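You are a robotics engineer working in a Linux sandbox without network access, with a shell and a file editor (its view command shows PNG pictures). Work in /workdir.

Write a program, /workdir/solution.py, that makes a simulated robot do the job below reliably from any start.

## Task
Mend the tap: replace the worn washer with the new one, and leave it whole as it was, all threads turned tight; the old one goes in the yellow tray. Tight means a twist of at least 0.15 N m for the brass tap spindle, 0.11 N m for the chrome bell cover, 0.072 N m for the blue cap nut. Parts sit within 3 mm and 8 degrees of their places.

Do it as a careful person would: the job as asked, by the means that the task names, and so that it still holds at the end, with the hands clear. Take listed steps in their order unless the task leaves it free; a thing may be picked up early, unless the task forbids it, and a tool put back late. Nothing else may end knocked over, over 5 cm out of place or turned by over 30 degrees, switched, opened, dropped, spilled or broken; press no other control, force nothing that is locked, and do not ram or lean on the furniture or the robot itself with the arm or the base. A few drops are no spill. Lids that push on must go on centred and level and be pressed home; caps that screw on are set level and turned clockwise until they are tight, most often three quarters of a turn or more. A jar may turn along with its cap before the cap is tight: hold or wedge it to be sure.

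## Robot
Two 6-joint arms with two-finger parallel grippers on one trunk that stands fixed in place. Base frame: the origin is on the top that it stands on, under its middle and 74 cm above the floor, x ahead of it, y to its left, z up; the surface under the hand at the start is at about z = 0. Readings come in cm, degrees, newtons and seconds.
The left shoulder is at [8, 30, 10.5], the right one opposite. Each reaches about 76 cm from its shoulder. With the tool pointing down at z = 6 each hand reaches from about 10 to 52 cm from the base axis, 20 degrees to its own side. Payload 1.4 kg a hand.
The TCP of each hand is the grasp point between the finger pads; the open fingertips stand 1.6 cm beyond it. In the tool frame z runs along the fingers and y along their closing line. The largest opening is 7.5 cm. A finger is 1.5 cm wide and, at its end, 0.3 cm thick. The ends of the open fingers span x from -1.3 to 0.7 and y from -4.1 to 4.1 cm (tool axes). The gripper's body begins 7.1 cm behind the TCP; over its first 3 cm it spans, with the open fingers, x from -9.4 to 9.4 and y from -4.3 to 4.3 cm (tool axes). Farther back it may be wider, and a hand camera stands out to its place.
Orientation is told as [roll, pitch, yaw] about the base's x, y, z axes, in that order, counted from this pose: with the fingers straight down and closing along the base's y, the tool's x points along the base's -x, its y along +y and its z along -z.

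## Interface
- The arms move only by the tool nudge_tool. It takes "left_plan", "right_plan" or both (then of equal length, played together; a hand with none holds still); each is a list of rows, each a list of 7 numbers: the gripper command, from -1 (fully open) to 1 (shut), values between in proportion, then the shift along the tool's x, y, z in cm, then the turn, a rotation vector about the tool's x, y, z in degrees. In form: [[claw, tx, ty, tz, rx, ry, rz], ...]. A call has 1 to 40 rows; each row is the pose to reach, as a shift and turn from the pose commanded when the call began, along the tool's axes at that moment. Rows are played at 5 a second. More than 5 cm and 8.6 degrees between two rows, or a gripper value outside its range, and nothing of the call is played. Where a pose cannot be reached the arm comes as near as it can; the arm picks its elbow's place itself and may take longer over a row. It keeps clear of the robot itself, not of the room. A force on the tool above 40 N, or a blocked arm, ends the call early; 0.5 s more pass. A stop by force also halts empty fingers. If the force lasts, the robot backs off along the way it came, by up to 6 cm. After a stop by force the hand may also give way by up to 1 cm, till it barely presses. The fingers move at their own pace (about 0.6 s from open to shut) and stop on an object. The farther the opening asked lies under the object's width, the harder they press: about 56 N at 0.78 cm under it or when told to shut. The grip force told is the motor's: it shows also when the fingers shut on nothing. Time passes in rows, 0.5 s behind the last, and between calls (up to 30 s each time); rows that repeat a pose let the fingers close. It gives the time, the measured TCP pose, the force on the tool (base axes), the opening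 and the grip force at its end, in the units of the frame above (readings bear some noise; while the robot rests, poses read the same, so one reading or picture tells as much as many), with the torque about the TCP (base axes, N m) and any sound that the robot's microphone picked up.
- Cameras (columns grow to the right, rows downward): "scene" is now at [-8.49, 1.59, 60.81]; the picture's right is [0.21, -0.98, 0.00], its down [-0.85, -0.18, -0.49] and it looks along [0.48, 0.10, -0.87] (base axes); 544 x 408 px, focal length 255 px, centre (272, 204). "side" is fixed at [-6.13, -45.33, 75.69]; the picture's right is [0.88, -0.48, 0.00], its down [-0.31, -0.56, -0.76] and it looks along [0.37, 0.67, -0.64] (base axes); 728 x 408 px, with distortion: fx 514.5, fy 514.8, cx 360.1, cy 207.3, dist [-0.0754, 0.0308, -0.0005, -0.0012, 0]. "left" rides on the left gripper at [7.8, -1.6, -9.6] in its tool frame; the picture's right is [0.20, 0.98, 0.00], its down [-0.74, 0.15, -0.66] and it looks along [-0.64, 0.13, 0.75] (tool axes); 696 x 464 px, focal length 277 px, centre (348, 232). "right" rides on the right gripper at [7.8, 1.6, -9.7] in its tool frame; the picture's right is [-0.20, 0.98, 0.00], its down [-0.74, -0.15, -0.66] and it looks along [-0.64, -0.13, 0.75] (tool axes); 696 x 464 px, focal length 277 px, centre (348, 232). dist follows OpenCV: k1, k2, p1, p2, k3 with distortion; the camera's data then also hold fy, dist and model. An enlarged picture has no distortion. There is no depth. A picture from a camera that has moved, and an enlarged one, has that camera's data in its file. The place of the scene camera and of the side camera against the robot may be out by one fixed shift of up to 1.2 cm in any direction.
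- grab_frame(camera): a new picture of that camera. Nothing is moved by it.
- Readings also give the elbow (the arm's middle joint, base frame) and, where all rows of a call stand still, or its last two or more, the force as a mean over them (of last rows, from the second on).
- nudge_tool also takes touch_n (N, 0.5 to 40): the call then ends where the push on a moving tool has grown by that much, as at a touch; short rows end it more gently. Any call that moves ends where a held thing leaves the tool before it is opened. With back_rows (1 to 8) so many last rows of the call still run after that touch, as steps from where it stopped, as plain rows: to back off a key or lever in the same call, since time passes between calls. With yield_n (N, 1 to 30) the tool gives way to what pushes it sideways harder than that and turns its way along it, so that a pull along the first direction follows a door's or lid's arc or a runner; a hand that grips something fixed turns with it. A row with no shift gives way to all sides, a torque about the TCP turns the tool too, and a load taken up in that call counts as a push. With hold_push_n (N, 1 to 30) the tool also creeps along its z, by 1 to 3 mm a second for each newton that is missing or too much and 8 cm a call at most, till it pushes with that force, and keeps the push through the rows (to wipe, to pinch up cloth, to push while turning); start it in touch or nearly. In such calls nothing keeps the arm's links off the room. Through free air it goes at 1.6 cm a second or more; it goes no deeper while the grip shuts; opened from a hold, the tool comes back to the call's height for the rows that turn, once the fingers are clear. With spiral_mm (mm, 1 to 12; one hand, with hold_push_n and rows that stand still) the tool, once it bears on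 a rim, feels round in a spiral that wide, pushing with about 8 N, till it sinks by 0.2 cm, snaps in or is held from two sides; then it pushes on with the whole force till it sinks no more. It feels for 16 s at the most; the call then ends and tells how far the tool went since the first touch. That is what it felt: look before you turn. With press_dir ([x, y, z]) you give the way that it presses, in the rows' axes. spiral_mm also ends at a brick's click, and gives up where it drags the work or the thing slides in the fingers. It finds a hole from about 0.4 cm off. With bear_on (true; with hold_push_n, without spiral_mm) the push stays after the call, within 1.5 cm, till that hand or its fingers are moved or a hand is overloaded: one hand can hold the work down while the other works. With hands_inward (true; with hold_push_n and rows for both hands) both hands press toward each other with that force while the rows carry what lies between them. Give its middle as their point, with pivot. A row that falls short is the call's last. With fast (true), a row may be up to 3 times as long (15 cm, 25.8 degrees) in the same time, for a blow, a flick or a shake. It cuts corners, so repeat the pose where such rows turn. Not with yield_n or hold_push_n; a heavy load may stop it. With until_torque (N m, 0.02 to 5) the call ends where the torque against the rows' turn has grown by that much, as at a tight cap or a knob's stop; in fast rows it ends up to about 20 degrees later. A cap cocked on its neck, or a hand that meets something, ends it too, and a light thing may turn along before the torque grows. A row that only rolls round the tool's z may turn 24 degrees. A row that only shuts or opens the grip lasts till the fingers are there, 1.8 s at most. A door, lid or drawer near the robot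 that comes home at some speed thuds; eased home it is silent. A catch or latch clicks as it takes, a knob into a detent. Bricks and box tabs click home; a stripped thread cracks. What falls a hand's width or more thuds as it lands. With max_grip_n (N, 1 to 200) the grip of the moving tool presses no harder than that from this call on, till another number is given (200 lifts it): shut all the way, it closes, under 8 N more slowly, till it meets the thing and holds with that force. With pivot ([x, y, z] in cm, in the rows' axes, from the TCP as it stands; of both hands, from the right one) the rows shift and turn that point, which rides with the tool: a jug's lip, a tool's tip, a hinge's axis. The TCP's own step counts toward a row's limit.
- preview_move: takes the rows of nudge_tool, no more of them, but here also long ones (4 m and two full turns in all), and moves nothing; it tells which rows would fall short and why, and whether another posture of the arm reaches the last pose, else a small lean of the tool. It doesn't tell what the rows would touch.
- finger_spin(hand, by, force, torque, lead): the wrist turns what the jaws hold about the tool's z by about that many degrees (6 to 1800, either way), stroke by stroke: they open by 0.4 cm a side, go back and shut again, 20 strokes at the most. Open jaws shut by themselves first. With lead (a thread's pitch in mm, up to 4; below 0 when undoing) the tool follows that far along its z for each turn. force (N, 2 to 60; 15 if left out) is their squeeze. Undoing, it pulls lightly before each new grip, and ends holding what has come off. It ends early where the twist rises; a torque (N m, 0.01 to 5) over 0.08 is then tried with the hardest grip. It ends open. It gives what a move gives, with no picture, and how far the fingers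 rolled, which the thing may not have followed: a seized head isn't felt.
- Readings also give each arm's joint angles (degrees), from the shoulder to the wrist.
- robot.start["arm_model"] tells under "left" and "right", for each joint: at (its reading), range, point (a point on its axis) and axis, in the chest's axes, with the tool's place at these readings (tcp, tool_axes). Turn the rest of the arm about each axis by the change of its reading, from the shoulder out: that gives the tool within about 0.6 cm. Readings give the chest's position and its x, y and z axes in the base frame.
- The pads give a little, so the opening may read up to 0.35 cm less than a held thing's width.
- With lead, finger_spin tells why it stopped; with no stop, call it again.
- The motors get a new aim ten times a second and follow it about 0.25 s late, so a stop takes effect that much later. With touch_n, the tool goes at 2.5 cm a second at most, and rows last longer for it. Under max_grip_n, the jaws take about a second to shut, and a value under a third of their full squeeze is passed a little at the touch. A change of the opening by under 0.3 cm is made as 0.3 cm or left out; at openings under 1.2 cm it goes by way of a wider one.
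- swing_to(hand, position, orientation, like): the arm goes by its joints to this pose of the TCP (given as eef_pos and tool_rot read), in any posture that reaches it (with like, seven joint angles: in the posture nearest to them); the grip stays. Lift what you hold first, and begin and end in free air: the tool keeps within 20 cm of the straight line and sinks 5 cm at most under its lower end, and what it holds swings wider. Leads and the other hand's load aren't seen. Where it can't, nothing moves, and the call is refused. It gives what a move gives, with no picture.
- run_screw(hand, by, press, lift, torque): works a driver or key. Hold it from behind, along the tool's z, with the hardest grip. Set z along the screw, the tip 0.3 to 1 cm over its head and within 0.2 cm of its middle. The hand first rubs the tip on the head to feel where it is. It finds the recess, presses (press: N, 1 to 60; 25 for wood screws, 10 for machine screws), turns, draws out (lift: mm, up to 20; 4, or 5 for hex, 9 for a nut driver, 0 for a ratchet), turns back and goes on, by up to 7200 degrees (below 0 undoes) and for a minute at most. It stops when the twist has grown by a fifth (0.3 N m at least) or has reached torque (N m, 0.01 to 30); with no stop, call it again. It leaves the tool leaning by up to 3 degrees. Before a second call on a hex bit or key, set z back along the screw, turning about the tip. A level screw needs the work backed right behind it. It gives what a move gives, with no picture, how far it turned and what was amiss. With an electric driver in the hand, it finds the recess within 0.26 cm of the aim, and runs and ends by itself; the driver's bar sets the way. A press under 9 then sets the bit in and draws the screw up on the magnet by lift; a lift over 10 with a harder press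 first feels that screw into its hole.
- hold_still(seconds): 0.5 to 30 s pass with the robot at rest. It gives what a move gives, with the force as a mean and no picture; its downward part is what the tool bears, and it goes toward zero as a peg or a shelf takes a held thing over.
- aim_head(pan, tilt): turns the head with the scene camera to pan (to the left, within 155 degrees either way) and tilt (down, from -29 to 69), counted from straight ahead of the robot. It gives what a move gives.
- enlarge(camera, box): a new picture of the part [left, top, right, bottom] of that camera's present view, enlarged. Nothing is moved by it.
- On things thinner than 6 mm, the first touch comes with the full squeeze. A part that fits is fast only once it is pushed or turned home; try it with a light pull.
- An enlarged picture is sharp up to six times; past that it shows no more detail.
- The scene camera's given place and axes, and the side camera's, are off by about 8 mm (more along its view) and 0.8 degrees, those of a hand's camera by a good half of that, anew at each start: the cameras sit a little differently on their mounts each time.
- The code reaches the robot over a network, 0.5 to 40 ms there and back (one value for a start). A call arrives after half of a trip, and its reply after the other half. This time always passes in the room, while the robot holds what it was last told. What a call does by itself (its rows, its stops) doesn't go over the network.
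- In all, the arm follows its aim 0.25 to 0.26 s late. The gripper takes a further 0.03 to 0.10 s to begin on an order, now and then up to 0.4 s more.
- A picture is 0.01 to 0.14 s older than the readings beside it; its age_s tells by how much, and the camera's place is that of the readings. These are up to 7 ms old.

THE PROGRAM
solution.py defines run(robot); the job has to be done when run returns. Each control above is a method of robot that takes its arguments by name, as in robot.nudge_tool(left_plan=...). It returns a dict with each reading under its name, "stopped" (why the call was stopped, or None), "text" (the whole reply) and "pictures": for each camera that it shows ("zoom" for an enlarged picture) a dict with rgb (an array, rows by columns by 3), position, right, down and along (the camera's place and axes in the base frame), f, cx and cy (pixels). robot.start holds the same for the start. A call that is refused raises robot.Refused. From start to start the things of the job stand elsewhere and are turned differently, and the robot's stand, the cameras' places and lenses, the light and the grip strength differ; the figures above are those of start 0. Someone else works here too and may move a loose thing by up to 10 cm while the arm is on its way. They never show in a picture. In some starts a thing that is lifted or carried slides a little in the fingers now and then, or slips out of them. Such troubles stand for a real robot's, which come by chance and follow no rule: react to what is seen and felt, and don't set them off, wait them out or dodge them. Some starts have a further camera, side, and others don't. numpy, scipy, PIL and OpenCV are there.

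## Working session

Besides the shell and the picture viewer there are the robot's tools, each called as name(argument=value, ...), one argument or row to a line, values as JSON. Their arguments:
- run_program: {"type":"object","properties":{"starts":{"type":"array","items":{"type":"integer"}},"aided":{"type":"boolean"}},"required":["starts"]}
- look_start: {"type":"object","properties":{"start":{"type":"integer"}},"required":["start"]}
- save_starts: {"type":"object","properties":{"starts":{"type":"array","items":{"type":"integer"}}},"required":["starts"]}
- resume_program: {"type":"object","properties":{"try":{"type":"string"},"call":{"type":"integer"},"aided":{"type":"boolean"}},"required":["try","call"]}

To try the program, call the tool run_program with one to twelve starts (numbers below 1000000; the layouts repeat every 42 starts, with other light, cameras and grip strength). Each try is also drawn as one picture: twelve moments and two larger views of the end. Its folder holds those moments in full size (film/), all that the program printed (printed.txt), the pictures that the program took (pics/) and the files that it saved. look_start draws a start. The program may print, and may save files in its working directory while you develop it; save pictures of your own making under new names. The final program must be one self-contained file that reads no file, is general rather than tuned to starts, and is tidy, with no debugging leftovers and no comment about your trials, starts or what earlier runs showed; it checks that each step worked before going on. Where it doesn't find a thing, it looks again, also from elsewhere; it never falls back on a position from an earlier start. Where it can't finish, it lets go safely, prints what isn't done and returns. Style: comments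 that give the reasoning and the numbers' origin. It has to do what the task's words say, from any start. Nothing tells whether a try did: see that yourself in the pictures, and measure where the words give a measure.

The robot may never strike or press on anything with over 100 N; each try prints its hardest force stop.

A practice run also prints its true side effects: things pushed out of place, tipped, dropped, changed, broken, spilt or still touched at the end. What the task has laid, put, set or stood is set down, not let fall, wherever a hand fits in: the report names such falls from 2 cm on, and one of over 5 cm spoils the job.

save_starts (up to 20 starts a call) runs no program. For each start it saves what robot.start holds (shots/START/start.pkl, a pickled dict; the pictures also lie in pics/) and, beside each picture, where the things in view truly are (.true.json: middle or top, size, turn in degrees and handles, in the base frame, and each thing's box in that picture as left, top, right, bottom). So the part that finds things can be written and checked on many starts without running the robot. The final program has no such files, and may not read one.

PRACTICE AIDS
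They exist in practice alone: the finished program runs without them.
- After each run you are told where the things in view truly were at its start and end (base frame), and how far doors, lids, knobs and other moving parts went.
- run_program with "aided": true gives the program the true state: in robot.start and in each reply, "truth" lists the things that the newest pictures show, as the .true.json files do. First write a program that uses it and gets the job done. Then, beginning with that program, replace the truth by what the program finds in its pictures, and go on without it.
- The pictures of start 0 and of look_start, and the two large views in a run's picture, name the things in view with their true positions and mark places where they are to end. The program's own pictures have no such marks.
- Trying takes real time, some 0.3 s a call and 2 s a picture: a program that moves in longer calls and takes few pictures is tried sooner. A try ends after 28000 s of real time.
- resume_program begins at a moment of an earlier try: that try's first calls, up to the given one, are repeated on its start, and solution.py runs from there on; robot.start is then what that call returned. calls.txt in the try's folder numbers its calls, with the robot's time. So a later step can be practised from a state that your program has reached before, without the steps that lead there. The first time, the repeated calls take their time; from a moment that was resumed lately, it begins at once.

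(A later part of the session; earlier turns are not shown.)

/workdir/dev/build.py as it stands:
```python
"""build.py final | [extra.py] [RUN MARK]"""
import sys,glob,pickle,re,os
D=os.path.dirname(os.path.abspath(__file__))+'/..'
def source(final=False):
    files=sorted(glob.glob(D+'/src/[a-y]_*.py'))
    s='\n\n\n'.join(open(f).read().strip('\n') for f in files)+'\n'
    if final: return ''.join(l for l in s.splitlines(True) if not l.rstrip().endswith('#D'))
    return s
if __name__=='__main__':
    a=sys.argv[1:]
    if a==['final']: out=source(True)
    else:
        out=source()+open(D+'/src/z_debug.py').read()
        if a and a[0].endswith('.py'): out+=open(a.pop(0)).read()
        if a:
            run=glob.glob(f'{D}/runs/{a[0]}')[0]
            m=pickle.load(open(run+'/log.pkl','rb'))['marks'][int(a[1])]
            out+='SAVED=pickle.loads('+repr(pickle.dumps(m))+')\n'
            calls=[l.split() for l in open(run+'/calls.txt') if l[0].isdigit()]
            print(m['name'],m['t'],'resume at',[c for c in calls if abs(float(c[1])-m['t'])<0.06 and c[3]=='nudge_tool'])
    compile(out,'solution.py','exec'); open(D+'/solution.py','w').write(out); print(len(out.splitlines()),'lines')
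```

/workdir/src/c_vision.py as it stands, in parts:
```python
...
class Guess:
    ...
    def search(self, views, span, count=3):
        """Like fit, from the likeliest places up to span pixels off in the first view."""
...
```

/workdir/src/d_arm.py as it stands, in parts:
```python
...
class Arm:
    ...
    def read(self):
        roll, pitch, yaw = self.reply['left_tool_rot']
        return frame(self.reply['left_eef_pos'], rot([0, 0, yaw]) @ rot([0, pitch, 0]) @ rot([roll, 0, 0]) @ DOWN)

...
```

```bash
cd /workdir; grep -E "EXP|TRY|STOP|CRASH" runs/028_start4/out.txt | cut -c1-170
```

```text
 676.4 TRY handle 14.0 (0, 0) 13.26
 681.4 EXP (0, 0) before [-0.   -0.02] 13.42 -0.2 0.1 pressed [0.   0.03] 13.02 -0.2 0.8
 688.1 EXP   scrub 0.45 [-0.16  0.04] 12.49 -0.1 0.6
 694.4 EXP (0.1, 0) before [0.07 0.04] 13.16 0.2 0.4 pressed [0.06 0.05] 13.05 0.3 0.1
 701.2 EXP   scrub 0.45 [-0.06 -0.05] 12.32 0.3 0.8
 713.0 EXP (0, 0.1) before [0.03 0.1 ] 13.32 0.2 0.2 pressed [-0.12  0.01] 12.33 0.3 0.7
 722.8 EXP (0, -0.1) before [-0.01 -0.07] 13.26 0.2 0.2 pressed [-0.03 -0.02] 12.99 0.3 0.8
 729.5 EXP   scrub 0.45 [-0.12 -0.12] 12.28 -0.0 0.4
 735.8 EXP (0, 0) before [ 0.02 -0.02] 13.16 -0.4 0.3 pressed [ 0.02 -0.06] 13.02 -0.4 0.2
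 742.5 EXP   scrub 0.45 [-0.08 -0.03] 12.37 -0.4 0.4
 755.3 EXP (-0.13, 0) before [-0.18  0.01] 13.08 0.1 0.1 pressed [-0.15  0.02] 12.36 0.1 0.3
 768.1 EXP (-0.13, 0) before [-0.13  0.02] 13.15 -0.1 0.3 pressed [-0.18  0.02] 12.43 0.0 0.3
 780.8 EXP (-0.26, 0) before [-0.23  0.01] 13.03 0.1 0.2 pressed [-0.13 -0.02] 12.61 0.1 0.4
 790.6 EXP (0.05, 0.05) before [0.02 0.05] 13.38 -0.2 0.3 pressed [-0.02 -0.03] 13.01 -0.2 0.8
 797.3 EXP   scrub 0.45 [-0.11 -0.02] 12.51 -0.1 0.8
 810.3 EXP (0.05, -0.05) before [ 0.04 -0.06] 13.15 0.0 0.1 pressed [ 0.   -0.01] 13.03 0.1 0.8
 817.1 EXP   scrub 0.45 [-0.1   0.03] 12.48 -0.2 0.7
```

```bash
cd /workdir
cat > dev/sum.py <<'EOF'
"""sum.py RUNGLOB : short account of runs"""
import sys,glob,re
for run in sorted(glob.glob('/workdir/runs/'+sys.argv[1])):
    try: L=open(run+'/out.txt').read().splitlines()
    except OSError: continue
    print('==',run.split('/')[-1],L[-1])
    for l in L:
        if re.search(r'mishap|GAVE|CRASH|SOUND|SHORT|DONE'+('|'+sys.argv[2] if len(sys.argv)>2 else ''),l) or ('STOP' in l and 'torque' not in l): print('  ',l[:190])
EOF
python3 dev/build.py
```

```text
1533 lines
```

run_program(
  starts=[9,13,29,11,10,17,27,34],
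  aided=true,
)

```text
start 9: the program ran to its end; ended at 859 s after 592 calls; force stops 0; side effects: none; picture: runs/029_start9/film.png
truly, at the start (base frame, cm): tap in its holder middle [18.6, 5.2, 3.6], turned -77.0 degrees; new washer middle [26.8, 31.7, 2.2], turned -86.0 degrees; chrome cross handle middle [18.8, 5.2, 12.7], turned -77.0 degrees; brass tap spindle middle [18.8, 5.2, 10.2], turned -77.0 degrees; chrome bell cover middle [18.8, 5.2, 8.6], turned -77.0 degrees; blue cap nut middle [18.8, 5.2, 14.2], turned -77.0 degrees; canilla scrap top [33.1, -15.8, 0.4], turned -66.0 degrees; grey parts tray middle [33.5, 37.2, 0.9], turned -86.0 degrees; yellow tray middle [33.1, -15.8, 0.9], turned -66.0 degrees; tap leaflet middle [58.5, 9.5, 13.3], turned -90.0 degrees
truly, at the end (base frame, cm): tap in its holder middle [18.6, 5.2, 3.6], turned -77.0 degrees; new washer middle [18.7, 5.3, 7.3], turned -154.0 degrees; chrome cross handle middle [18.7, 5.3, 12.7], turned -78.0 degrees; brass tap spindle middle [18.8, 5.3, 10.2], turned 102.0 degrees; chrome bell cover middle [18.8, 5.3, 8.6], turned 14.0 degrees; blue cap nut middle [18.8, 5.3, 14.2], turned -32.0 degrees; worn washer middle [32.9, -14.6, 2.1], turned -74.0 degrees; canilla scrap top [33.1, -15.8, 0.4], turned -66.0 degrees; grey parts tray middle [33.5, 37.2, 0.9], turned -86.0 degrees; yellow tray middle [33.1, -15.8, 0.9], turned -66.0 degrees; tap leaflet middle [58.5, 9.5, 13.3], turned -90.0 degrees
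Trying again: the worn washer is not where it was.
The tap is mended.

start 13: the program ran to its end; ended at 1197 s after 868 calls; force stops 0; side effects: canilla handle is still touched; picture: runs/029_start13/film.png
truly, at the start (base frame, cm): tap in its holder middle [38.8, 8.1, 3.6], turned -155.0 degrees; new washer middle [44.3, 30.1, 2.2], turned -133.0 degrees; chrome cross handle middle [38.9, 7.9, 12.7], turned -155.0 degrees; chrome bell cover middle [38.9, 7.9, 8.6], turned -155.0 degrees; blue cap nut middle [38.9, 7.9, 14.2], turned -155.0 degrees; canilla scrap top [23.8, -8.8, 0.4], turned -141.0 degrees; grey parts tray middle [52.9, 29.0, 0.9], turned -133.0 degrees; tap leaflet middle [54.4, -6.4, 13.3], turned -133.0 degrees; yellow tray middle [23.8, -8.8, 0.9], turned -141.0 degrees
truly, at the end (base frame, cm): tap in its holder middle [38.8, 8.1, 3.6], turned -155.0 degrees; new washer middle [38.9, 7.9, 7.3], turned -168.0 degrees; chrome cross handle middle [38.9, 7.7, 14.0], turned 151.0 degrees; brass tap spindle middle [38.9, 7.9, 10.2], turned -66.0 degrees; chrome bell cover middle [38.9, 7.9, 8.6], turned -61.0 degrees; blue cap nut middle [28.0, 15.9, 0.9], turned -100.0 degrees; worn washer middle [23.4, -7.8, 2.1], turned 173.0 degrees; canilla scrap top [23.8, -8.8, 0.4], turned -141.0 degrees; tap leaflet middle [54.4, -6.4, 13.3], turned -133.0 degrees; yellow tray middle [23.8, -8.8, 0.9], turned -141.0 degrees; grey parts tray middle [52.9, 29.0, 0.9], turned -133.0 degrees
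Trying again: the handle does not reach its seat.
Trying again: the handle does not go on.
Trying again: the handle does not go on.
Trying again: a pose is out of reach.
Trying again: a pose is out of reach.
Trying again: a pose is out of reach.
Trying again: a pose is out of reach.
Trying again: a pose is out of reach.
Giving up: a pose is out of reach. Not done: fit the handle; fit the cap nut; take the hand away.
The hand could not be taken clear: a pose is out of reach.

start 29: the program ran to its end; ended at 941 s after 598 calls; force stops 0; side effects: none; picture: runs/029_start29/film.png
truly, at the start (base frame, cm): tap in its holder middle [35.1, 19.9, 3.6], turned -94.0 degrees; new washer middle [20.0, 35.5, 2.2], turned -90.0 degrees; chrome cross handle middle [35.2, 19.9, 12.7], turned -94.0 degrees; brass tap spindle middle [35.2, 19.9, 10.2], turned -94.0 degrees; chrome bell cover middle [35.2, 19.9, 8.6], turned -94.0 degrees; blue cap nut middle [35.2, 19.9, 14.2], turned -94.0 degrees; canilla scrap top [28.8, -1.6, 0.4], turned -99.0 degrees; grey parts tray middle [27.0, 40.5, 0.9], turned -90.0 degrees; tap leaflet middle [53.5, 14.5, 13.3], turned -90.0 degrees; yellow tray middle [28.8, -1.6, 0.9], turned -99.0 degrees
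truly, at the end (base frame, cm): tap in its holder middle [35.1, 19.9, 3.6], turned -94.0 degrees; new washer middle [35.3, 19.8, 7.3], turned 135.0 degrees; chrome cross handle middle [35.2, 19.9, 12.7], turned -98.0 degrees; brass tap spindle middle [35.2, 19.9, 10.2], turned -8.0 degrees; chrome bell cover middle [35.2, 19.9, 8.6], turned 2.0 degrees; blue cap nut middle [35.2, 19.9, 14.2], turned -5.0 degrees; worn washer middle [28.3, -0.7, 2.1], turned -130.0 degrees; canilla scrap top [28.8, -1.6, 0.4], turned -99.0 degrees; grey parts tray middle [27.0, 40.5, 0.9], turned -90.0 degrees; tap leaflet middle [53.5, 14.5, 13.3], turned -90.0 degrees; yellow tray middle [28.8, -1.6, 0.9], turned -99.0 degrees
Trying again: the new washer does not reach its seat.
Trying again: the new washer does not reach its seat.
The tap is mended.

start 11: the program ran to its end; ended at 846 s after 544 calls; force stops 0; side effects: none; picture: runs/029_start11/film.png
truly, at the start (base frame, cm): tap in its holder middle [40.9, 16.9, 3.6], turned -47.0 degrees; new washer middle [31.2, 44.6, 2.2], turned -83.0 degrees; chrome cross handle middle [41.0, 17.0, 12.7], turned -47.0 degrees; brass tap spindle middle [41.0, 17.0, 10.2], turned -47.0 degrees; chrome bell cover middle [41.0, 17.0, 8.6], turned -47.0 degrees; blue cap nut middle [41.0, 17.0, 14.2], turned -47.0 degrees; canilla scrap top [42.8, -3.8, 0.4], turned -110.0 degrees; tap leaflet middle [63.5, 24.5, 13.3], turned -90.0 degrees; grey parts tray middle [37.5, 50.4, 0.9], turned -83.0 degrees; yellow tray middle [42.8, -3.8, 0.9], turned -110.0 degrees
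truly, at the end (base frame, cm): tap in its holder middle [40.9, 16.9, 3.6], turned -47.0 degrees; new washer middle [41.0, 17.0, 7.3], turned -137.0 degrees; chrome cross handle middle [41.0, 17.0, 12.7], turned -49.0 degrees; brass tap spindle middle [41.0, 17.0, 10.2], turned 42.0 degrees; chrome bell cover middle [41.0, 17.0, 8.6], turned 43.0 degrees; blue cap nut middle [41.0, 17.0, 14.2], turned 30.0 degrees; worn washer middle [41.7, -3.2, 2.1], turned -70.0 degrees; canilla scrap top [42.8, -3.8, 0.4], turned -110.0 degrees; grey parts tray middle [37.5, 50.4, 0.9], turned -83.0 degrees; tap leaflet middle [63.5, 24.5, 13.3], turned -90.0 degrees; yellow tray middle [42.8, -3.8, 0.9], turned -110.0 degrees
Trying again: stopped in row 3 (left hand): the held thing left the tool; the commanded pose is now the measured one.
The tap is mended.

start 10: the program ran to its end; ended at 713 s after 509 calls; force stops 0; side effects: none; picture: runs/029_start10/film.png
truly, at the start (base frame, cm): tap in its holder middle [15.8, 4.6, 3.6], turned -148.0 degrees; new washer middle [26.6, 32.2, 2.2], turned -80.0 degrees; chrome cross handle middle [15.8, 4.4, 12.7], turned -148.0 degrees; chrome bell cover middle [15.8, 4.4, 8.6], turned -148.0 degrees; blue cap nut middle [15.8, 4.4, 14.2], turned -148.0 degrees; canilla scrap top [39.5, -17.2, 0.4], turned -97.0 degrees; grey parts tray middle [32.6, 38.3, 0.9], turned -80.0 degrees; yellow tray middle [39.5, -17.2, 0.9], turned -97.0 degrees; tap leaflet middle [58.5, 9.5, 13.3], turned -90.0 degrees
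truly, at the end (base frame, cm): tap in its holder middle [15.7, 4.6, 3.6], turned -148.0 degrees; new washer middle [15.8, 4.4, 7.3], turned -154.0 degrees; chrome cross handle middle [13.8, -12.7, 0.6], turned -123.0 degrees; brass tap spindle middle [15.8, 4.4, 10.2], turned -58.0 degrees; chrome bell cover middle [-3.9, 11.8, 2.4], turned -31.0 degrees; blue cap nut middle [7.9, -7.2, 0.9], turned -122.0 degrees; worn washer middle [38.6, -16.2, 2.1], turned -134.0 degrees; canilla scrap top [39.5, -17.2, 0.4], turned -97.0 degrees; grey parts tray middle [32.6, 38.3, 0.9], turned -80.0 degrees; yellow tray middle [39.5, -17.2, 0.9], turned -97.0 degrees; tap leaflet middle [58.5, 9.5, 13.3], turned -90.0 degrees
Trying again: the hand did not get to its place.
Trying again: the hand did not get to its place.
Trying again: the hand did not get to its place.
Trying again: the new washer does not reach its seat.
Trying again: the new washer does not reach its seat.
Trying again: the new washer does not reach its seat.
Trying again: the hand did not get to its place.
Trying again: the hand did not get to its place.
Trying again: the hand did not get to its place.
Trying again: the hand did not get to its place.
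Trying again: the hand did not get to its place.
Trying again: the hand did not get to its place.
Trying again: the hand did not get to its place.
Trying again: the hand did not get to its place.
Giving up: the hand did not get to its place. Not done: fit the bell cover; fit the handle; fit the cap nut; take the hand away.

start 17: the program ran to its end; ended at 588 s after 442 calls; force stops 0; side effects: none; picture: runs/029_start17/film.png
truly, at the start (base frame, cm): tap in its holder middle [24.4, 18.2, 3.6], turned -81.0 degrees; new washer middle [25.4, 40.3, 2.2], turned -75.0 degrees; chrome cross handle middle [24.5, 18.2, 12.7], turned -81.0 degrees; chrome bell cover middle [24.5, 18.2, 8.6], turned -81.0 degrees; blue cap nut middle [24.5, 18.2, 14.2], turned -81.0 degrees; canilla scrap top [31.7, -4.8, 0.4], turned -72.0 degrees; tap leaflet middle [58.5, 19.5, 13.3], turned -90.0 degrees; grey parts tray middle [30.9, 46.9, 0.9], turned -75.0 degrees; yellow tray middle [31.7, -4.8, 0.9], turned -72.0 degrees
truly, at the end (base frame, cm): tap in its holder middle [24.4, 18.2, 3.6], turned -81.0 degrees; new washer middle [24.6, 18.1, 7.3], turned -134.0 degrees; chrome cross handle middle [13.5, 8.6, 0.6], turned -115.0 degrees; brass tap spindle middle [24.5, 18.2, 10.2], turned -84.0 degrees; chrome bell cover middle [46.6, -0.7, 2.1], turned -163.0 degrees; blue cap nut middle [24.1, 4.1, 0.9], turned -53.0 degrees; worn washer middle [30.8, -3.8, 2.1], turned -101.0 degrees; canilla scrap top [31.5, -4.9, 0.4], turned -71.0 degrees; grey parts tray middle [30.9, 46.9, 0.9], turned -75.0 degrees; tap leaflet middle [58.5, 19.5, 13.3], turned -90.0 degrees; yellow tray middle [31.5, -4.9, 0.9], turned -71.0 degrees
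Trying again: stopped in row 5 (left hand): the held thing left the tool; the commanded pose is now the measured one.
Giving up: the bell cover is nowhere to be seen. Not done: fit the bell cover; fit the handle; fit the cap nut; take the hand away.

start 27: the program ran to its end; ended at 710 s after 465 calls; force stops 0; side effects: canilla nut is still touched; picture: runs/029_start27/film.png
truly, at the start (base frame, cm): tap in its holder middle [33.3, -2.2, 3.6], turned -129.0 degrees; new washer middle [25.1, 23.6, 2.2], turned -77.0 degrees; chrome cross handle middle [33.4, -2.3, 12.7], turned -129.0 degrees; chrome bell cover middle [33.4, -2.3, 8.6], turned -129.0 degrees; blue cap nut middle [33.4, -2.3, 14.2], turned -129.0 degrees; canilla scrap top [35.0, -22.0, 0.4], turned -87.0 degrees; grey parts tray middle [30.8, 30.0, 0.9], turned -77.0 degrees; yellow tray middle [35.0, -22.0, 0.9], turned -87.0 degrees; tap leaflet middle [57.6, 8.6, 13.3], turned -91.0 degrees
truly, at the end (base frame, cm): tap in its holder middle [33.3, -2.2, 3.6], turned -129.0 degrees; new washer middle [33.4, -2.2, 7.3], turned -107.0 degrees; chrome cross handle middle [33.5, -2.3, 12.7], turned -128.0 degrees; brass tap spindle middle [33.4, -2.3, 10.2], turned -39.0 degrees; chrome bell cover middle [33.4, -2.3, 8.6], turned -144.0 degrees; blue cap nut middle [33.0, -2.0, 16.9], turned -72.0 degrees; worn washer middle [34.5, -21.5, 2.1], turned -141.0 degrees; canilla scrap top [35.0, -22.0, 0.4], turned -87.0 degrees; yellow tray middle [35.0, -22.0, 0.9], turned -87.0 degrees; tap leaflet middle [57.6, 8.6, 13.3], turned -91.0 degrees; grey parts tray middle [30.8, 30.0, 0.9], turned -77.0 degrees
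Trying again: a pose is out of reach.
Trying again: a pose is out of reach.
Trying again: a pose is out of reach.
Trying again: a pose is out of reach.
Trying again: a pose is out of reach.
Trying again: a pose is out of reach.
Trying again: a pose is out of reach.
Trying again: a pose is out of reach.
Giving up: a pose is out of reach. Not done: fit the cap nut; take the hand away.
The hand could not be taken clear: a pose is out of reach.

start 34: the program ran to its end; ended at 866 s after 561 calls; force stops 0; side effects: none; picture: runs/029_start34/film.png
truly, at the start (base frame, cm): tap in its holder middle [24.4, 7.1, 3.6], turned -17.0 degrees; new washer middle [21.7, 38.5, 2.2], turned -86.0 degrees; chrome cross handle middle [24.4, 7.2, 12.7], turned -17.0 degrees; chrome bell cover middle [24.4, 7.2, 8.6], turned -17.0 degrees; blue cap nut middle [24.4, 7.2, 14.2], turned -17.0 degrees; canilla scrap top [32.4, -15.6, 0.4], turned -87.0 degrees; yellow tray middle [32.4, -15.6, 0.9], turned -87.0 degrees; tap leaflet middle [53.6, 14.6, 13.3], turned -90.0 degrees; grey parts tray middle [28.3, 44.0, 0.9], turned -86.0 degrees
truly, at the end (base frame, cm): tap in its holder middle [24.4, 7.1, 3.6], turned -17.0 degrees; new washer middle [24.5, 7.3, 7.3], turned 165.0 degrees; chrome cross handle middle [24.4, 7.3, 12.7], turned -18.0 degrees; brass tap spindle middle [24.5, 7.2, 10.2], turned 72.0 degrees; chrome bell cover middle [24.5, 7.2, 8.6], turned 76.0 degrees; blue cap nut middle [24.5, 7.2, 14.2], turned 31.0 degrees; worn washer middle [32.1, -14.8, 2.1], turned -26.0 degrees; canilla scrap top [32.4, -15.6, 0.4], turned -87.0 degrees; grey parts tray middle [28.3, 44.0, 0.9], turned -86.0 degrees; yellow tray middle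 [32.4, -15.6, 0.9], turned -87.0 degrees; tap leaflet middle [53.6, 14.6, 13.3], turned -90.0 degrees
Trying again: something is in the way of the cap nut.
Trying again: the new washer does not reach its seat.
The tap is mended.
```

```bash
cd /workdir; python3 dev/sum.py '029*' 'TRY|seated' | cut -c1-130 | grep -v "out of reach" | awk '/==/{n=0} {n++; if(n<46) print}'
```

```text
== 029_start10  713.0 cpu 25.09
    276.4 SHORT time_s: 276.4 left_eef_pos: [-3.1, 12.06, 8.59] left_tool_rot: [0.5, -12.1, -117.4] left_contact_force: [-0.4, -0.
    276.4 MARK 4 mishap the hand did not get to its place
    277.2 SHORT time_s: 277.2 left_eef_pos: [-3.1, 12.06, 8.59] left_tool_rot: [0.5, -12.0, -117.4] left_contact_force: [-1.0, -0.
    287.7 SHORT time_s: 287.7 left_eef_pos: [-3.03, 12.2, 8.7] left_tool_rot: [0.8, -12.0, -117.6] left_contact_force: [-0.4, 2.1,
    287.7 MARK 5 mishap the hand did not get to its place
    391.4 SHORT time_s: 391.4 left_eef_pos: [0.74, -9.74, 10.52] left_tool_rot: [0.0, -10.5, -98.4] left_contact_force: [-0.7, -4.
    391.4 MARK 7 mishap the hand did not get to its place
    457.5 TRY new washer 7.0 (0, 0) 7.17
    464.3 TRY scrubbed 6.24
    465.8 seated 5.91
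    465.8 MARK 10 mishap the new washer does not reach its seat
    483.1 TRY new washer 7.0 (0, 0) 6.57
    484.8 seated 5.89
    484.8 MARK 11 mishap the new washer does not reach its seat
    503.2 TRY new washer 7.0 (0, 0) 7.22
    509.9 TRY scrubbed 6.42
    511.7 seated 5.94
    511.7 MARK 12 mishap the new washer does not reach its seat
    529.6 TRY new washer 7.0 (0, 0) 7.2
    536.3 TRY scrubbed 6.62
    538.0 seated 5.85
    569.4 TRY spindle 9.0 (0, 0) 8.47
    574.9 TRY thread spindle (0, 0) 7.07 7.04
    662.1 SHORT time_s: 662.1 left_eef_pos: [-3.24, 12.02, 8.13] left_tool_rot: [0.7, -12.0, -117.6] left_contact_force: [0.2, 0.9
    662.1 MARK 15 mishap the hand did not get to its place
    668.2 SHORT time_s: 668.2 left_eef_pos: [-3.2, 12.18, 8.69] left_tool_rot: [0.7, -12.0, -117.5] left_contact_force: [0.2, 1.8,
    668.2 MARK 16 mishap the hand did not get to its place
    674.3 SHORT time_s: 674.3 left_eef_pos: [-3.5, 11.84, 8.35] left_tool_rot: [0.6, -12.4, -117.3] left_contact_force: [-1.2, -1.
    674.3 MARK 17 mishap the hand did not get to its place
    680.3 SHORT time_s: 680.3 left_eef_pos: [-3.26, 12.25, 8.77] left_tool_rot: [0.8, -12.1, -117.6] left_contact_force: [1.0, 0.9
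    680.3 MARK 18 mishap the hand did not get to its place
    686.0 SHORT time_s: 686.0 left_eef_pos: [-3.05, 12.28, 8.59] left_tool_rot: [0.7, -11.9, -117.4] left_contact_force: [0.4, 0.8
    686.0 MARK 19 mishap the hand did not get to its place
    691.8 SHORT time_s: 691.8 left_eef_pos: [-3.19, 12.2, 8.75] left_tool_rot: [0.7, -11.8, -117.2] left_contact_force: [0.1, 1.6,
    691.8 MARK 20 mishap the hand did not get to its place
    697.8 SHORT time_s: 697.8 left_eef_pos: [-3.02, 12.15, 8.87] left_tool_rot: [0.9, -12.4, -117.2] left_contact_force: [0.1, 0.2
    697.8 MARK 21 mishap the hand did not get to its place
    703.9 SHORT time_s: 703.9 left_eef_pos: [-3.21, 12.17, 8.43] left_tool_rot: [0.7, -11.6, -117.3] left_contact_force: [1.0, 0.8
    703.9 MARK 22 mishap the hand did not get to its place
    703.9 GAVE UP the hand did not get to its place
== 029_start11  845.7 cpu 19.38
    425.2 TRY new washer 7.0 (0, 0) 6.65
    427.2 seated 5.68
    458.1 TRY spindle 9.0 (0, 0) 8.71
    463.6 TRY thread spindle (0, 0) 6.98 6.91
    576.2 TRY bell cover 9.3 (0, 0) 8.72
    577.6 TRY bell cover 8.4 (0, 0) 7.83
    579.1 TRY bell cover 7.4 (0, 0) 6.87
    583.8 TRY thread bell cover (0, 0) 6.66 6.61
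    657.3 STOP stopped in row 3 (left hand): the held thing left the tool; the commanded pose is now the measured one
    659.5 MARK 10 mishap stopped in row 3 (left hand): the held thing left the tool; the commanded pose is now the measured one
    689.8 TRY handle 14.0 (0, 0) 13.41
    691.3 TRY handle 12.95 (0, 0) 12.55
    692.7 seated 12.17
    726.3 TRY thread cap nut (0, 0) 13.78 13.7
    845.7 DONE
== 029_start13 1196.7 cpu 37.83
    414.7 TRY new washer 7.0 (0, 0) 7.14
    421.4 TRY scrubbed 7.08
    434.5 TRY new washer 7.0 (-0.13, 0) 6.26
    436.1 seated 5.76
    464.3 TRY spindle 9.0 (0, 0) 8.37
    470.0 TRY thread spindle (0, 0) 7.01 6.95
    576.5 TRY bell cover 9.3 (0, 0) 8.94
    578.0 TRY bell cover 8.4 (0, 0) 7.83
    579.6 TRY bell cover 7.4 (0, 0) 7.12
    584.4 TRY thread bell cover (0, 0) 6.6 6.49
    674.0 TRY handle 14.0 (0, 0) 13.23
    675.3 TRY handle 12.95 (0, 0) 12.97
    682.1 TRY scrubbed 12.92
    687.8 TRY handle 12.95 (-0.13, 0) 12.93
    694.6 TRY scrubbed 12.92
    703.0 TRY handle 12.95 (0.13, 0) 13.04
    709.7 TRY scrubbed 12.92
    722.6 TRY handle 12.95 (-0.26, 0) 12.96
    729.4 TRY scrubbed 12.96
    742.3 TRY handle 12.95 (0.26, 0) 13.07
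    749.0 TRY scrubbed 13.04
    762.2 TRY handle 12.95 (-0.1, 0.12) 12.89
    769.0 TRY scrubbed 12.87
    781.9 TRY handle 12.95 (-0.1, -0.12) 13.07
    788.6 TRY scrubbed 12.52
    790.0 seated 12.46
    790.0 MARK 10 mishap the handle does not reach its seat
    801.8 TRY handle 14.0 (0, 0) 13.56
    803.3 TRY handle 12.95 (0, 0) 13.03
    810.0 TRY scrubbed 12.97
    819.0 TRY handle 12.95 (-0.13, 0) 13.05
    825.7 TRY scrubbed 13.0
    837.7 TRY handle 12.95 (0.13, 0) 13.11
    844.5 TRY scrubbed 13.07
    851.0 TRY handle 12.95 (-0.26, 0) 12.99
    857.8 TRY scrubbed 13.0
    871.1 TRY handle 12.95 (0.26, 0) 13.1
    877.8 TRY scrubbed 13.07
    890.9 TRY handle 12.95 (-0.1, 0.12) 13.06
    897.6 TRY scrubbed 12.98
    907.2 TRY handle 12.95 (-0.1, -0.12) 13.02
    913.9 TRY scrubbed 12.97
    925.9 TRY handle 12.95 (0.1, 0.12) 13.1
    932.6 TRY scrubbed 12.98
== 029_start17  588.1 cpu 21.31
    425.5 TRY new washer 7.0 (0, 0) 6.48
    427.2 seated 5.7
    456.9 TRY spindle 9.0 (0, 0) 8.65
    460.7 TRY thread spindle (0, 0) 7.06 7.01
    555.5 STOP stopped in row 5 (left hand): the held thing left the tool; the commanded pose is now the measured one
    557.6 MARK 9 mishap stopped in row 5 (left hand): the held thing left the tool; the commanded pose is now the measured one
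    580.8 GAVE UP the bell cover is nowhere to be seen
== 029_start27  709.5 cpu 21.42
    428.0 TRY new washer 7.0 (0, 0) 7.18
    434.8 TRY scrubbed 6.37
    436.5 seated 5.84
    460.6 TRY spindle 9.0 (0, 0) 8.32
    465.9 TRY thread spindle (0, 0) 7.06 7.01
    579.1 TRY bell cover 9.3 (0, 0) 8.74
    580.5 TRY bell cover 8.4 (0, 0) 7.82
    582.0 TRY bell cover 7.4 (0, 0) 6.99
    586.7 TRY thread bell cover (0, 0) 6.62 6.61
    673.7 TRY handle 14.0 (0, 0) 13.78
    680.5 TRY scrubbed 13.68
    682.2 TRY handle 12.95 (0, 0) 12.69
    683.7 seated 12.16
== 029_start29  941.0 cpu 28.14
    426.8 TRY new washer 7.0 (0, 0) 7.13
    433.6 TRY scrubbed 6.21
    435.1 seated 5.87
    435.1 MARK 7 mishap the new washer does not reach its seat
    450.7 TRY new washer 7.0 (0, 0) 7.2
    457.5 TRY scrubbed 7.08
    470.0 TRY new washer 7.0 (-0.13, 0) 7.31
    476.7 TRY scrubbed 7.15
    487.3 TRY new washer 7.0 (0.13, 0) 7.29
    494.1 TRY scrubbed 7.26
    501.0 TRY new washer 7.0 (-0.26, 0) 6.52
    502.7 seated 5.88
    502.7 MARK 8 mishap the new washer does not reach its seat
    519.1 TRY new washer 7.0 (0, 0) 7.09
    525.9 TRY scrubbed 6.56
    527.7 seated 5.75
    560.1 TRY spindle 9.0 (0, 0) 8.64
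    565.6 TRY thread spindle (0, 0) 6.99 6.95
    676.7 TRY bell cover 9.3 (0, 0) 8.67
    678.0 TRY bell cover 8.4 (0, 0) 7.99
    679.5 TRY bell cover 7.4 (0, 0) 6.95
    684.3 TRY thread bell cover (0, 0) 6.62 6.58
    778.6 TRY handle 14.0 (0, 0) 13.5
    780.1 TRY handle 12.95 (0, 0) 12.95
    786.9 TRY scrubbed 12.34
    788.3 seated 12.15
    823.6 TRY thread cap nut (0, 0) 13.83 13.79
    941.0 DONE
== 029_start34  865.6 cpu 26.36
    147.0 MARK 2 mishap something is in the way of the cap nut
    435.6 TRY new washer 7.0 (0, 0) 7.27
    442.3 TRY scrubbed 6.24
    443.9 seated 5.87
    443.9 MARK 8 mishap the new washer does not reach its seat
    461.9 TRY new washer 7.0 (0, 0) 7.24
    468.6 TRY scrubbed 6.66
    470.5 seated 5.83
    500.9 TRY spindle 9.0 (0, 0) 8.42
    506.1 TRY thread spindle (0, 0) 7.0 6.94
    615.6 TRY bell cover 9.3 (0, 0) 8.81
    617.1 TRY bell cover 8.4 (0, 0) 7.98
    618.7 TRY bell cover 7.4 (0, 0) 6.92
    623.3 TRY thread bell cover (0, 0) 6.6 6.56
    716.2 TRY handle 14.0 (0, 0) 13.37
    717.7 TRY handle 12.95 (0, 0) 12.29
    718.9 seated 12.02
    749.7 TRY thread cap nut (0, 0) 13.96 13.89
    865.6 DONE
== 029_start9  858.6 cpu 28.85
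    413.8 MARK 6 mishap the worn washer is not where it was
    460.8 TRY new washer 7.0 (0, 0) 7.08
    467.5 TRY scrubbed 6.37
    469.3 seated 5.77
    498.2 TRY spindle 9.0 (0, 0) 8.53
    502.9 TRY thread spindle (0, 0) 7.02 7.0
    608.7 TRY bell cover 9.3 (0, 0) 8.85
    610.2 TRY bell cover 8.4 (0, 0) 7.82
    611.7 TRY bell cover 7.4 (0, 0) 6.87
    616.4 TRY thread bell cover (0, 0) 6.68 6.62
    704.7 TRY handle 14.0 (0, 0) 13.45
    706.2 TRY handle 12.95 (0, 0) 12.37
    707.5 seated 12.18
    738.5 TRY thread cap nut (0, 0) 13.71 13.7
    858.6 DONE
```

```bash
cd /workdir; grep -E "square|CHECK (spindle|handle)|snug" runs/029_start*/out.txt | awk '$2>450' | sed 's/runs.029_//; s/out.txt//; s/np.float64//g' | cut -c1-150 | head -90; echo; awk '$1>690' runs/029_start27/out.txt | cut -c1-150 | head -14; awk '$1>1165' runs/029_start13/out.txt | cut -c1-150 | head -14
```

```text
start10/: 552.0    CHECK spindle err [-0.27 -0.24 -0.02] true [ 7.58 13.97  6.  ] tilt 0.14 0 yaw 81.47 82.0
start10/: 652.6 snug spindle 34.3 0.52 0.32 2.36
start10/: 657.4    CHECK spindle err [-0.04 -0.09 -0.  ] true [ 0.04  0.09 10.2 ] tilt 0.49 0 yaw 89.85 90.0
start11/: 541.1 snug spindle 33.78 0.27 0.33 2.32
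start11/: 542.1 snug spindle 29.78 0.28 0.33 2.32
start11/: 543.0 snug spindle 25.78 0.58 0.33 2.32
start11/: 547.5    CHECK spindle err [-0. -0.  0.] true [ 0.   0.  10.2] tilt 0.18 0 yaw 88.12 88.0
start11/: 643.1 snug bell cover 25.72 0.41 0.25 4.28
start11/: 673.6    CHECK handle err [-0.38 -0.07  0.09] true [ -2.02 -13.45   3.3 ] tilt 0.31 0 yaw 50.29 -40.0
start11/: 676.4 square [((0.2), 42), ((0.05), 72), ((0.25), 101)]
start11/: 676.4 square  q 0.25 [ 0.01  0.02  0.    0.    0.   -0.51]
start11/: 696.0    CHECK handle err [-0. -0.  0.] true [ 0.   0.  12.7] tilt 0.2 0 yaw 88.4 -1.0
start11/: 835.2 snug cap nut 16.41 0.22 0.19 1.99
start11/: 837.1 snug cap nut 12.41 0.2 0.19 1.99
start11/: 839.0 snug cap nut 8.41 0.22 0.19 1.99
start13/: 540.1 snug spindle -60.08 0.23 0.32 2.31
start13/: 544.1 snug spindle 55.92 0.19 0.32 2.35
start13/: 545.1 snug spindle 51.92 0.49 0.32 2.35
start13/: 550.3    CHECK spindle err [ 0. -0.  0.] true [ 0.   0.  10.2] tilt 0.18 0 yaw 96.42 89.0
start13/: 643.5 snug bell cover 35.49 0.21 0.26 4.28
start13/: 644.4 snug bell cover 31.49 0.54 0.26 4.28
start13/: 660.8    CHECK handle err [-0.23 -0.13 -0.13] true [-7.48 11.9   3.3 ] tilt 0.19 0 yaw 3.16 4.0
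start13/: 663.9 square [((0.23), -59), ((0.12), -29), ((0.27), 1)]
start13/: 663.9 square  q 0.27 [ 0.01  0.01  0.   -0.    0.   -0.28]
start13/: 795.2 square [((0.26), -59), ((0.12), -29), ((0.29), 2)]
start13/: 795.2 square  q 0.29 [-0.    0.01 -0.    0.   -0.    0.71]
start13/: 997.7 square [((0.2), -59), ((0.11), -29), ((0.26), 2)]
start13/: 997.7 square  q 0.26 [-0.01  0.02 -0.01  0.   -0.    0.77]
start17/: 538.4 snug spindle -21.49 0.23 0.31 2.35
start17/: 539.3 snug spindle -25.49 0.31 0.31 2.35
start17/: 540.3 snug spindle -29.49 0.7 0.31 2.35
start17/: 544.5    CHECK spindle err [-0.  0.  0.] true [ 0.   0.  10.2] tilt 0.2 0 yaw -3.51 -3.0
start27/: 544.4 snug spindle 33.87 0.55 0.32 2.34
start27/: 549.2    CHECK spindle err [ 0. -0.  0.] true [ 0.   0.  10.2] tilt 0.39 0 yaw 88.87 90.0
start27/: 646.7 snug bell cover 29.38 0.55 0.25 4.25
start27/: 661.4    CHECK handle err [-0.2  -0.31 -0.21] true [-13.83   2.86   3.  ] tilt 0.69 1 yaw 38.75 39.0
start27/: 664.1 square [((0.29), -39), ((0.14), -11), ((0.12), 19)]
start27/: 664.1 square  q 0.29 [ 0.02  0.04 -0.01 -0.    0.    1.49]
start27/: 687.4    CHECK handle err [-0.07 -0.07  0.  ] true [ 0.07  0.07 12.7 ] tilt 0.1 0 yaw 1.09 1.0
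start29/: 542.1    CHECK spindle err [ 0.66 -0.14  0.45] true [  3.62 -24.34   6.6 ] tilt 1.15 0 yaw -12.81 -13.0
start29/: 643.4 snug spindle 42.22 0.23 0.34 2.35
start29/: 644.4 snug spindle 38.22 0.46 0.34 2.35
start29/: 649.2    CHECK spindle err [-0.  0.  0.] true [ 0.   0.  10.2] tilt 0.49 0 yaw 86.66 86.0
start29/: 745.0 snug bell cover 28.37 0.58 0.26 4.25
start29/: 760.8    CHECK handle err [ 0.31 -0.21  0.34] true [  3.76 -19.29   2.9 ] tilt 0.38 1 yaw -12.02 -13.0
start29/: 763.9 square [((0.36), -8), ((0.12), 23), ((0.11), 53)]
start29/: 763.9 square  q 0.36 [ 0.   -0.03  0.01 -0.    0.   -0.29]
start29/: 792.0    CHECK handle err [-0.09 -0.03  0.  ] true [ 0.09  0.03 12.7 ] tilt 0.26 0 yaw -3.31 -4.0
start29/: 934.3 snug cap nut 28.99 0.22 0.19 1.93
start34/: 484.7    CHECK spindle err [ 0.29 -0.29 -0.15] true [ 15.95 -11.76   6.  ] tilt 0.25 1 yaw 33.2 33.0
start34/: 583.7 snug spindle 35.34 0.26 0.33 2.36
start34/: 584.6 snug spindle 31.34 0.28 0.33 2.36
start34/: 585.5 snug spindle 27.34 0.48 0.33 2.36
start34/: 589.9    CHECK spindle err [-0. -0.  0.] true [ 0.   0.  10.2] tilt 0.53 0 yaw 88.73 89.0
start34/: 684.1 snug bell cover 25.55 0.23 0.27 4.27
start34/: 685.0 snug bell cover 21.55 0.26 0.27 4.21
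start34/: 685.9 snug bell cover 17.55 0.41 0.27 4.19
start34/: 701.4    CHECK handle err [ 0.04 -0.17 -0.07] true [  7.88 -11.34   3.  ] tilt 0.16 1 yaw -11.71 -12.0
start34/: 704.9 square [((0.17), 71), ((0.08), 102), ((0.16), 131)]
start34/: 704.9 square  q 0.17 [ 0.02  0.03 -0.   -0.    0.   -0.26]
start34/: 721.7    CHECK handle err [0. 0. 0.] true [ 0.   0.  12.7] tilt 0.42 0 yaw -1.26 -1.0
start34/: 858.6 snug cap nut 9.38 0.19 0.18 1.87
start9/: 482.4    CHECK spindle err [0.31 0.2  0.52] true [ 14.28 -15.17   6.1 ] tilt 0.26 1 yaw 133.21 133.0
start9/: 577.3 snug spindle 13.34 0.22 0.32 2.36
start9/: 578.2 snug spindle 9.34 0.28 0.32 2.36
start9/: 579.1 snug spindle 5.34 0.49 0.32 2.36
start9/: 582.9    CHECK spindle err [-0.  0.  0.] true [ 0.   0.  10.2] tilt 0.21 0 yaw 178.49 179.0
start9/: 676.8 snug bell cover 20.65 0.58 0.26 4.27
start9/: 692.2    CHECK handle err [ 0.17 -0.12  0.51] true [13.91 -5.39  2.9 ] tilt 0.49 1 yaw -38.42 -38.0
start9/: 695.7 square [((0.22), 102), ((0.12), 132), ((0.18), 161)]
start9/: 695.7 square  q 0.22 [ 0.    0.   -0.01  0.   -0.    0.22]
start9/: 710.6    CHECK handle err [0.14 0.04 0.  ] true [-0.14 -0.04 12.7 ] tilt 0.18 0 yaw -0.82 -1.0
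start9/: 847.3 snug cap nut -0.56 0.15 0.19 1.98
start9/: 848.3 snug cap nut -4.56 0.15 0.19 1.98
start9/: 849.2 snug cap nut -8.56 0.24 0.19 1.98
start9/: 851.0 snug cap nut -12.56 0.25 0.19 1.98

 691.3 loose cap nut q 0.9 [ 0.1   0.08 -0.03 -0.06  0.03  0.  ]
 698.0 closed cap nut 1.87
 699.1 slid? 0.7 0.75 [ 0.25  0.09 -0.14  0.33 -3.29  0.  ]
 699.1 held cap nut q 0.7 [ 0.06  0.07 -0.05  0.1  -0.17  0.  ]
 699.1    CHECK cap nut err [ 0.41  0.01 -0.12] true [ -6.2  -12.22   3.2 ] tilt 0.47 1 yaw 42.78 40.0
 702.0 tap  q 0.86 [ 0.2   0.1   0.01 -0.02  0.12  0.25]
 702.0 slid? 0.45 0.6 [ 0.23  0.04 -0.13  0.2  -2.66  0.  ]
 702.0 held cap nut q 0.6 [ 0.23  0.04 -0.13  0.2  -2.66  0.  ]
 703.7 MARK 11 mishap a pose is out of reach
 706.4 slid? 0.67 0.62 [ 0.28  0.03 -0.27  0.08  1.94  0.  ]
 706.4 held cap nut q 0.67 [ 0.14  0.01 -0.1   0.1   0.11  0.  ]
 708.1 tap  q 0.87 [-0.06  0.01  0.1  -0.17  0.2  -0.09]
 708.1 slid? 0.56 0.61 [  0.1   -0.    -0.08   0.31 -12.82   0.  ]
 708.1 held cap nut q 0.56 [ 0.11 -0.   -0.1   0.09 -0.06  0.  ]
1169.0 TRY handle 12.95 (-0.4, 0) 13.06
1175.8 TRY scrubbed 13.05
1180.3 tap  q 0.87 [-0.06 -0.17  0.01  0.02 -0.09 -0.2 ]
1180.3 held handle q 0.8 [-0.    0.01  0.   -0.05 -0.16  0.02]
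1180.3 align handle 13.3 [ 0.03 -0.25]
1183.8 tap  q 0.87 [-0.04 -0.05  0.01 -0.09 -0.05 -0.01]
1183.8 held handle q 0.81 [ 0.01 -0.   -0.02  0.08  0.05 -0.05]
1183.8 align handle 13.3 [ 0.02 -0.23]
1188.6 TRY handle 12.95 (0.4, 0) 13.08
1195.3 TRY scrubbed 13.07
1196.7 MARK 12 mishap the handle does not go on
1196.7 MARK 13 mishap a pose is out of reach
1196.7 MARK 14 mishap a pose is out of reach
1196.7 MARK 15 mishap a pose is out of reach
```

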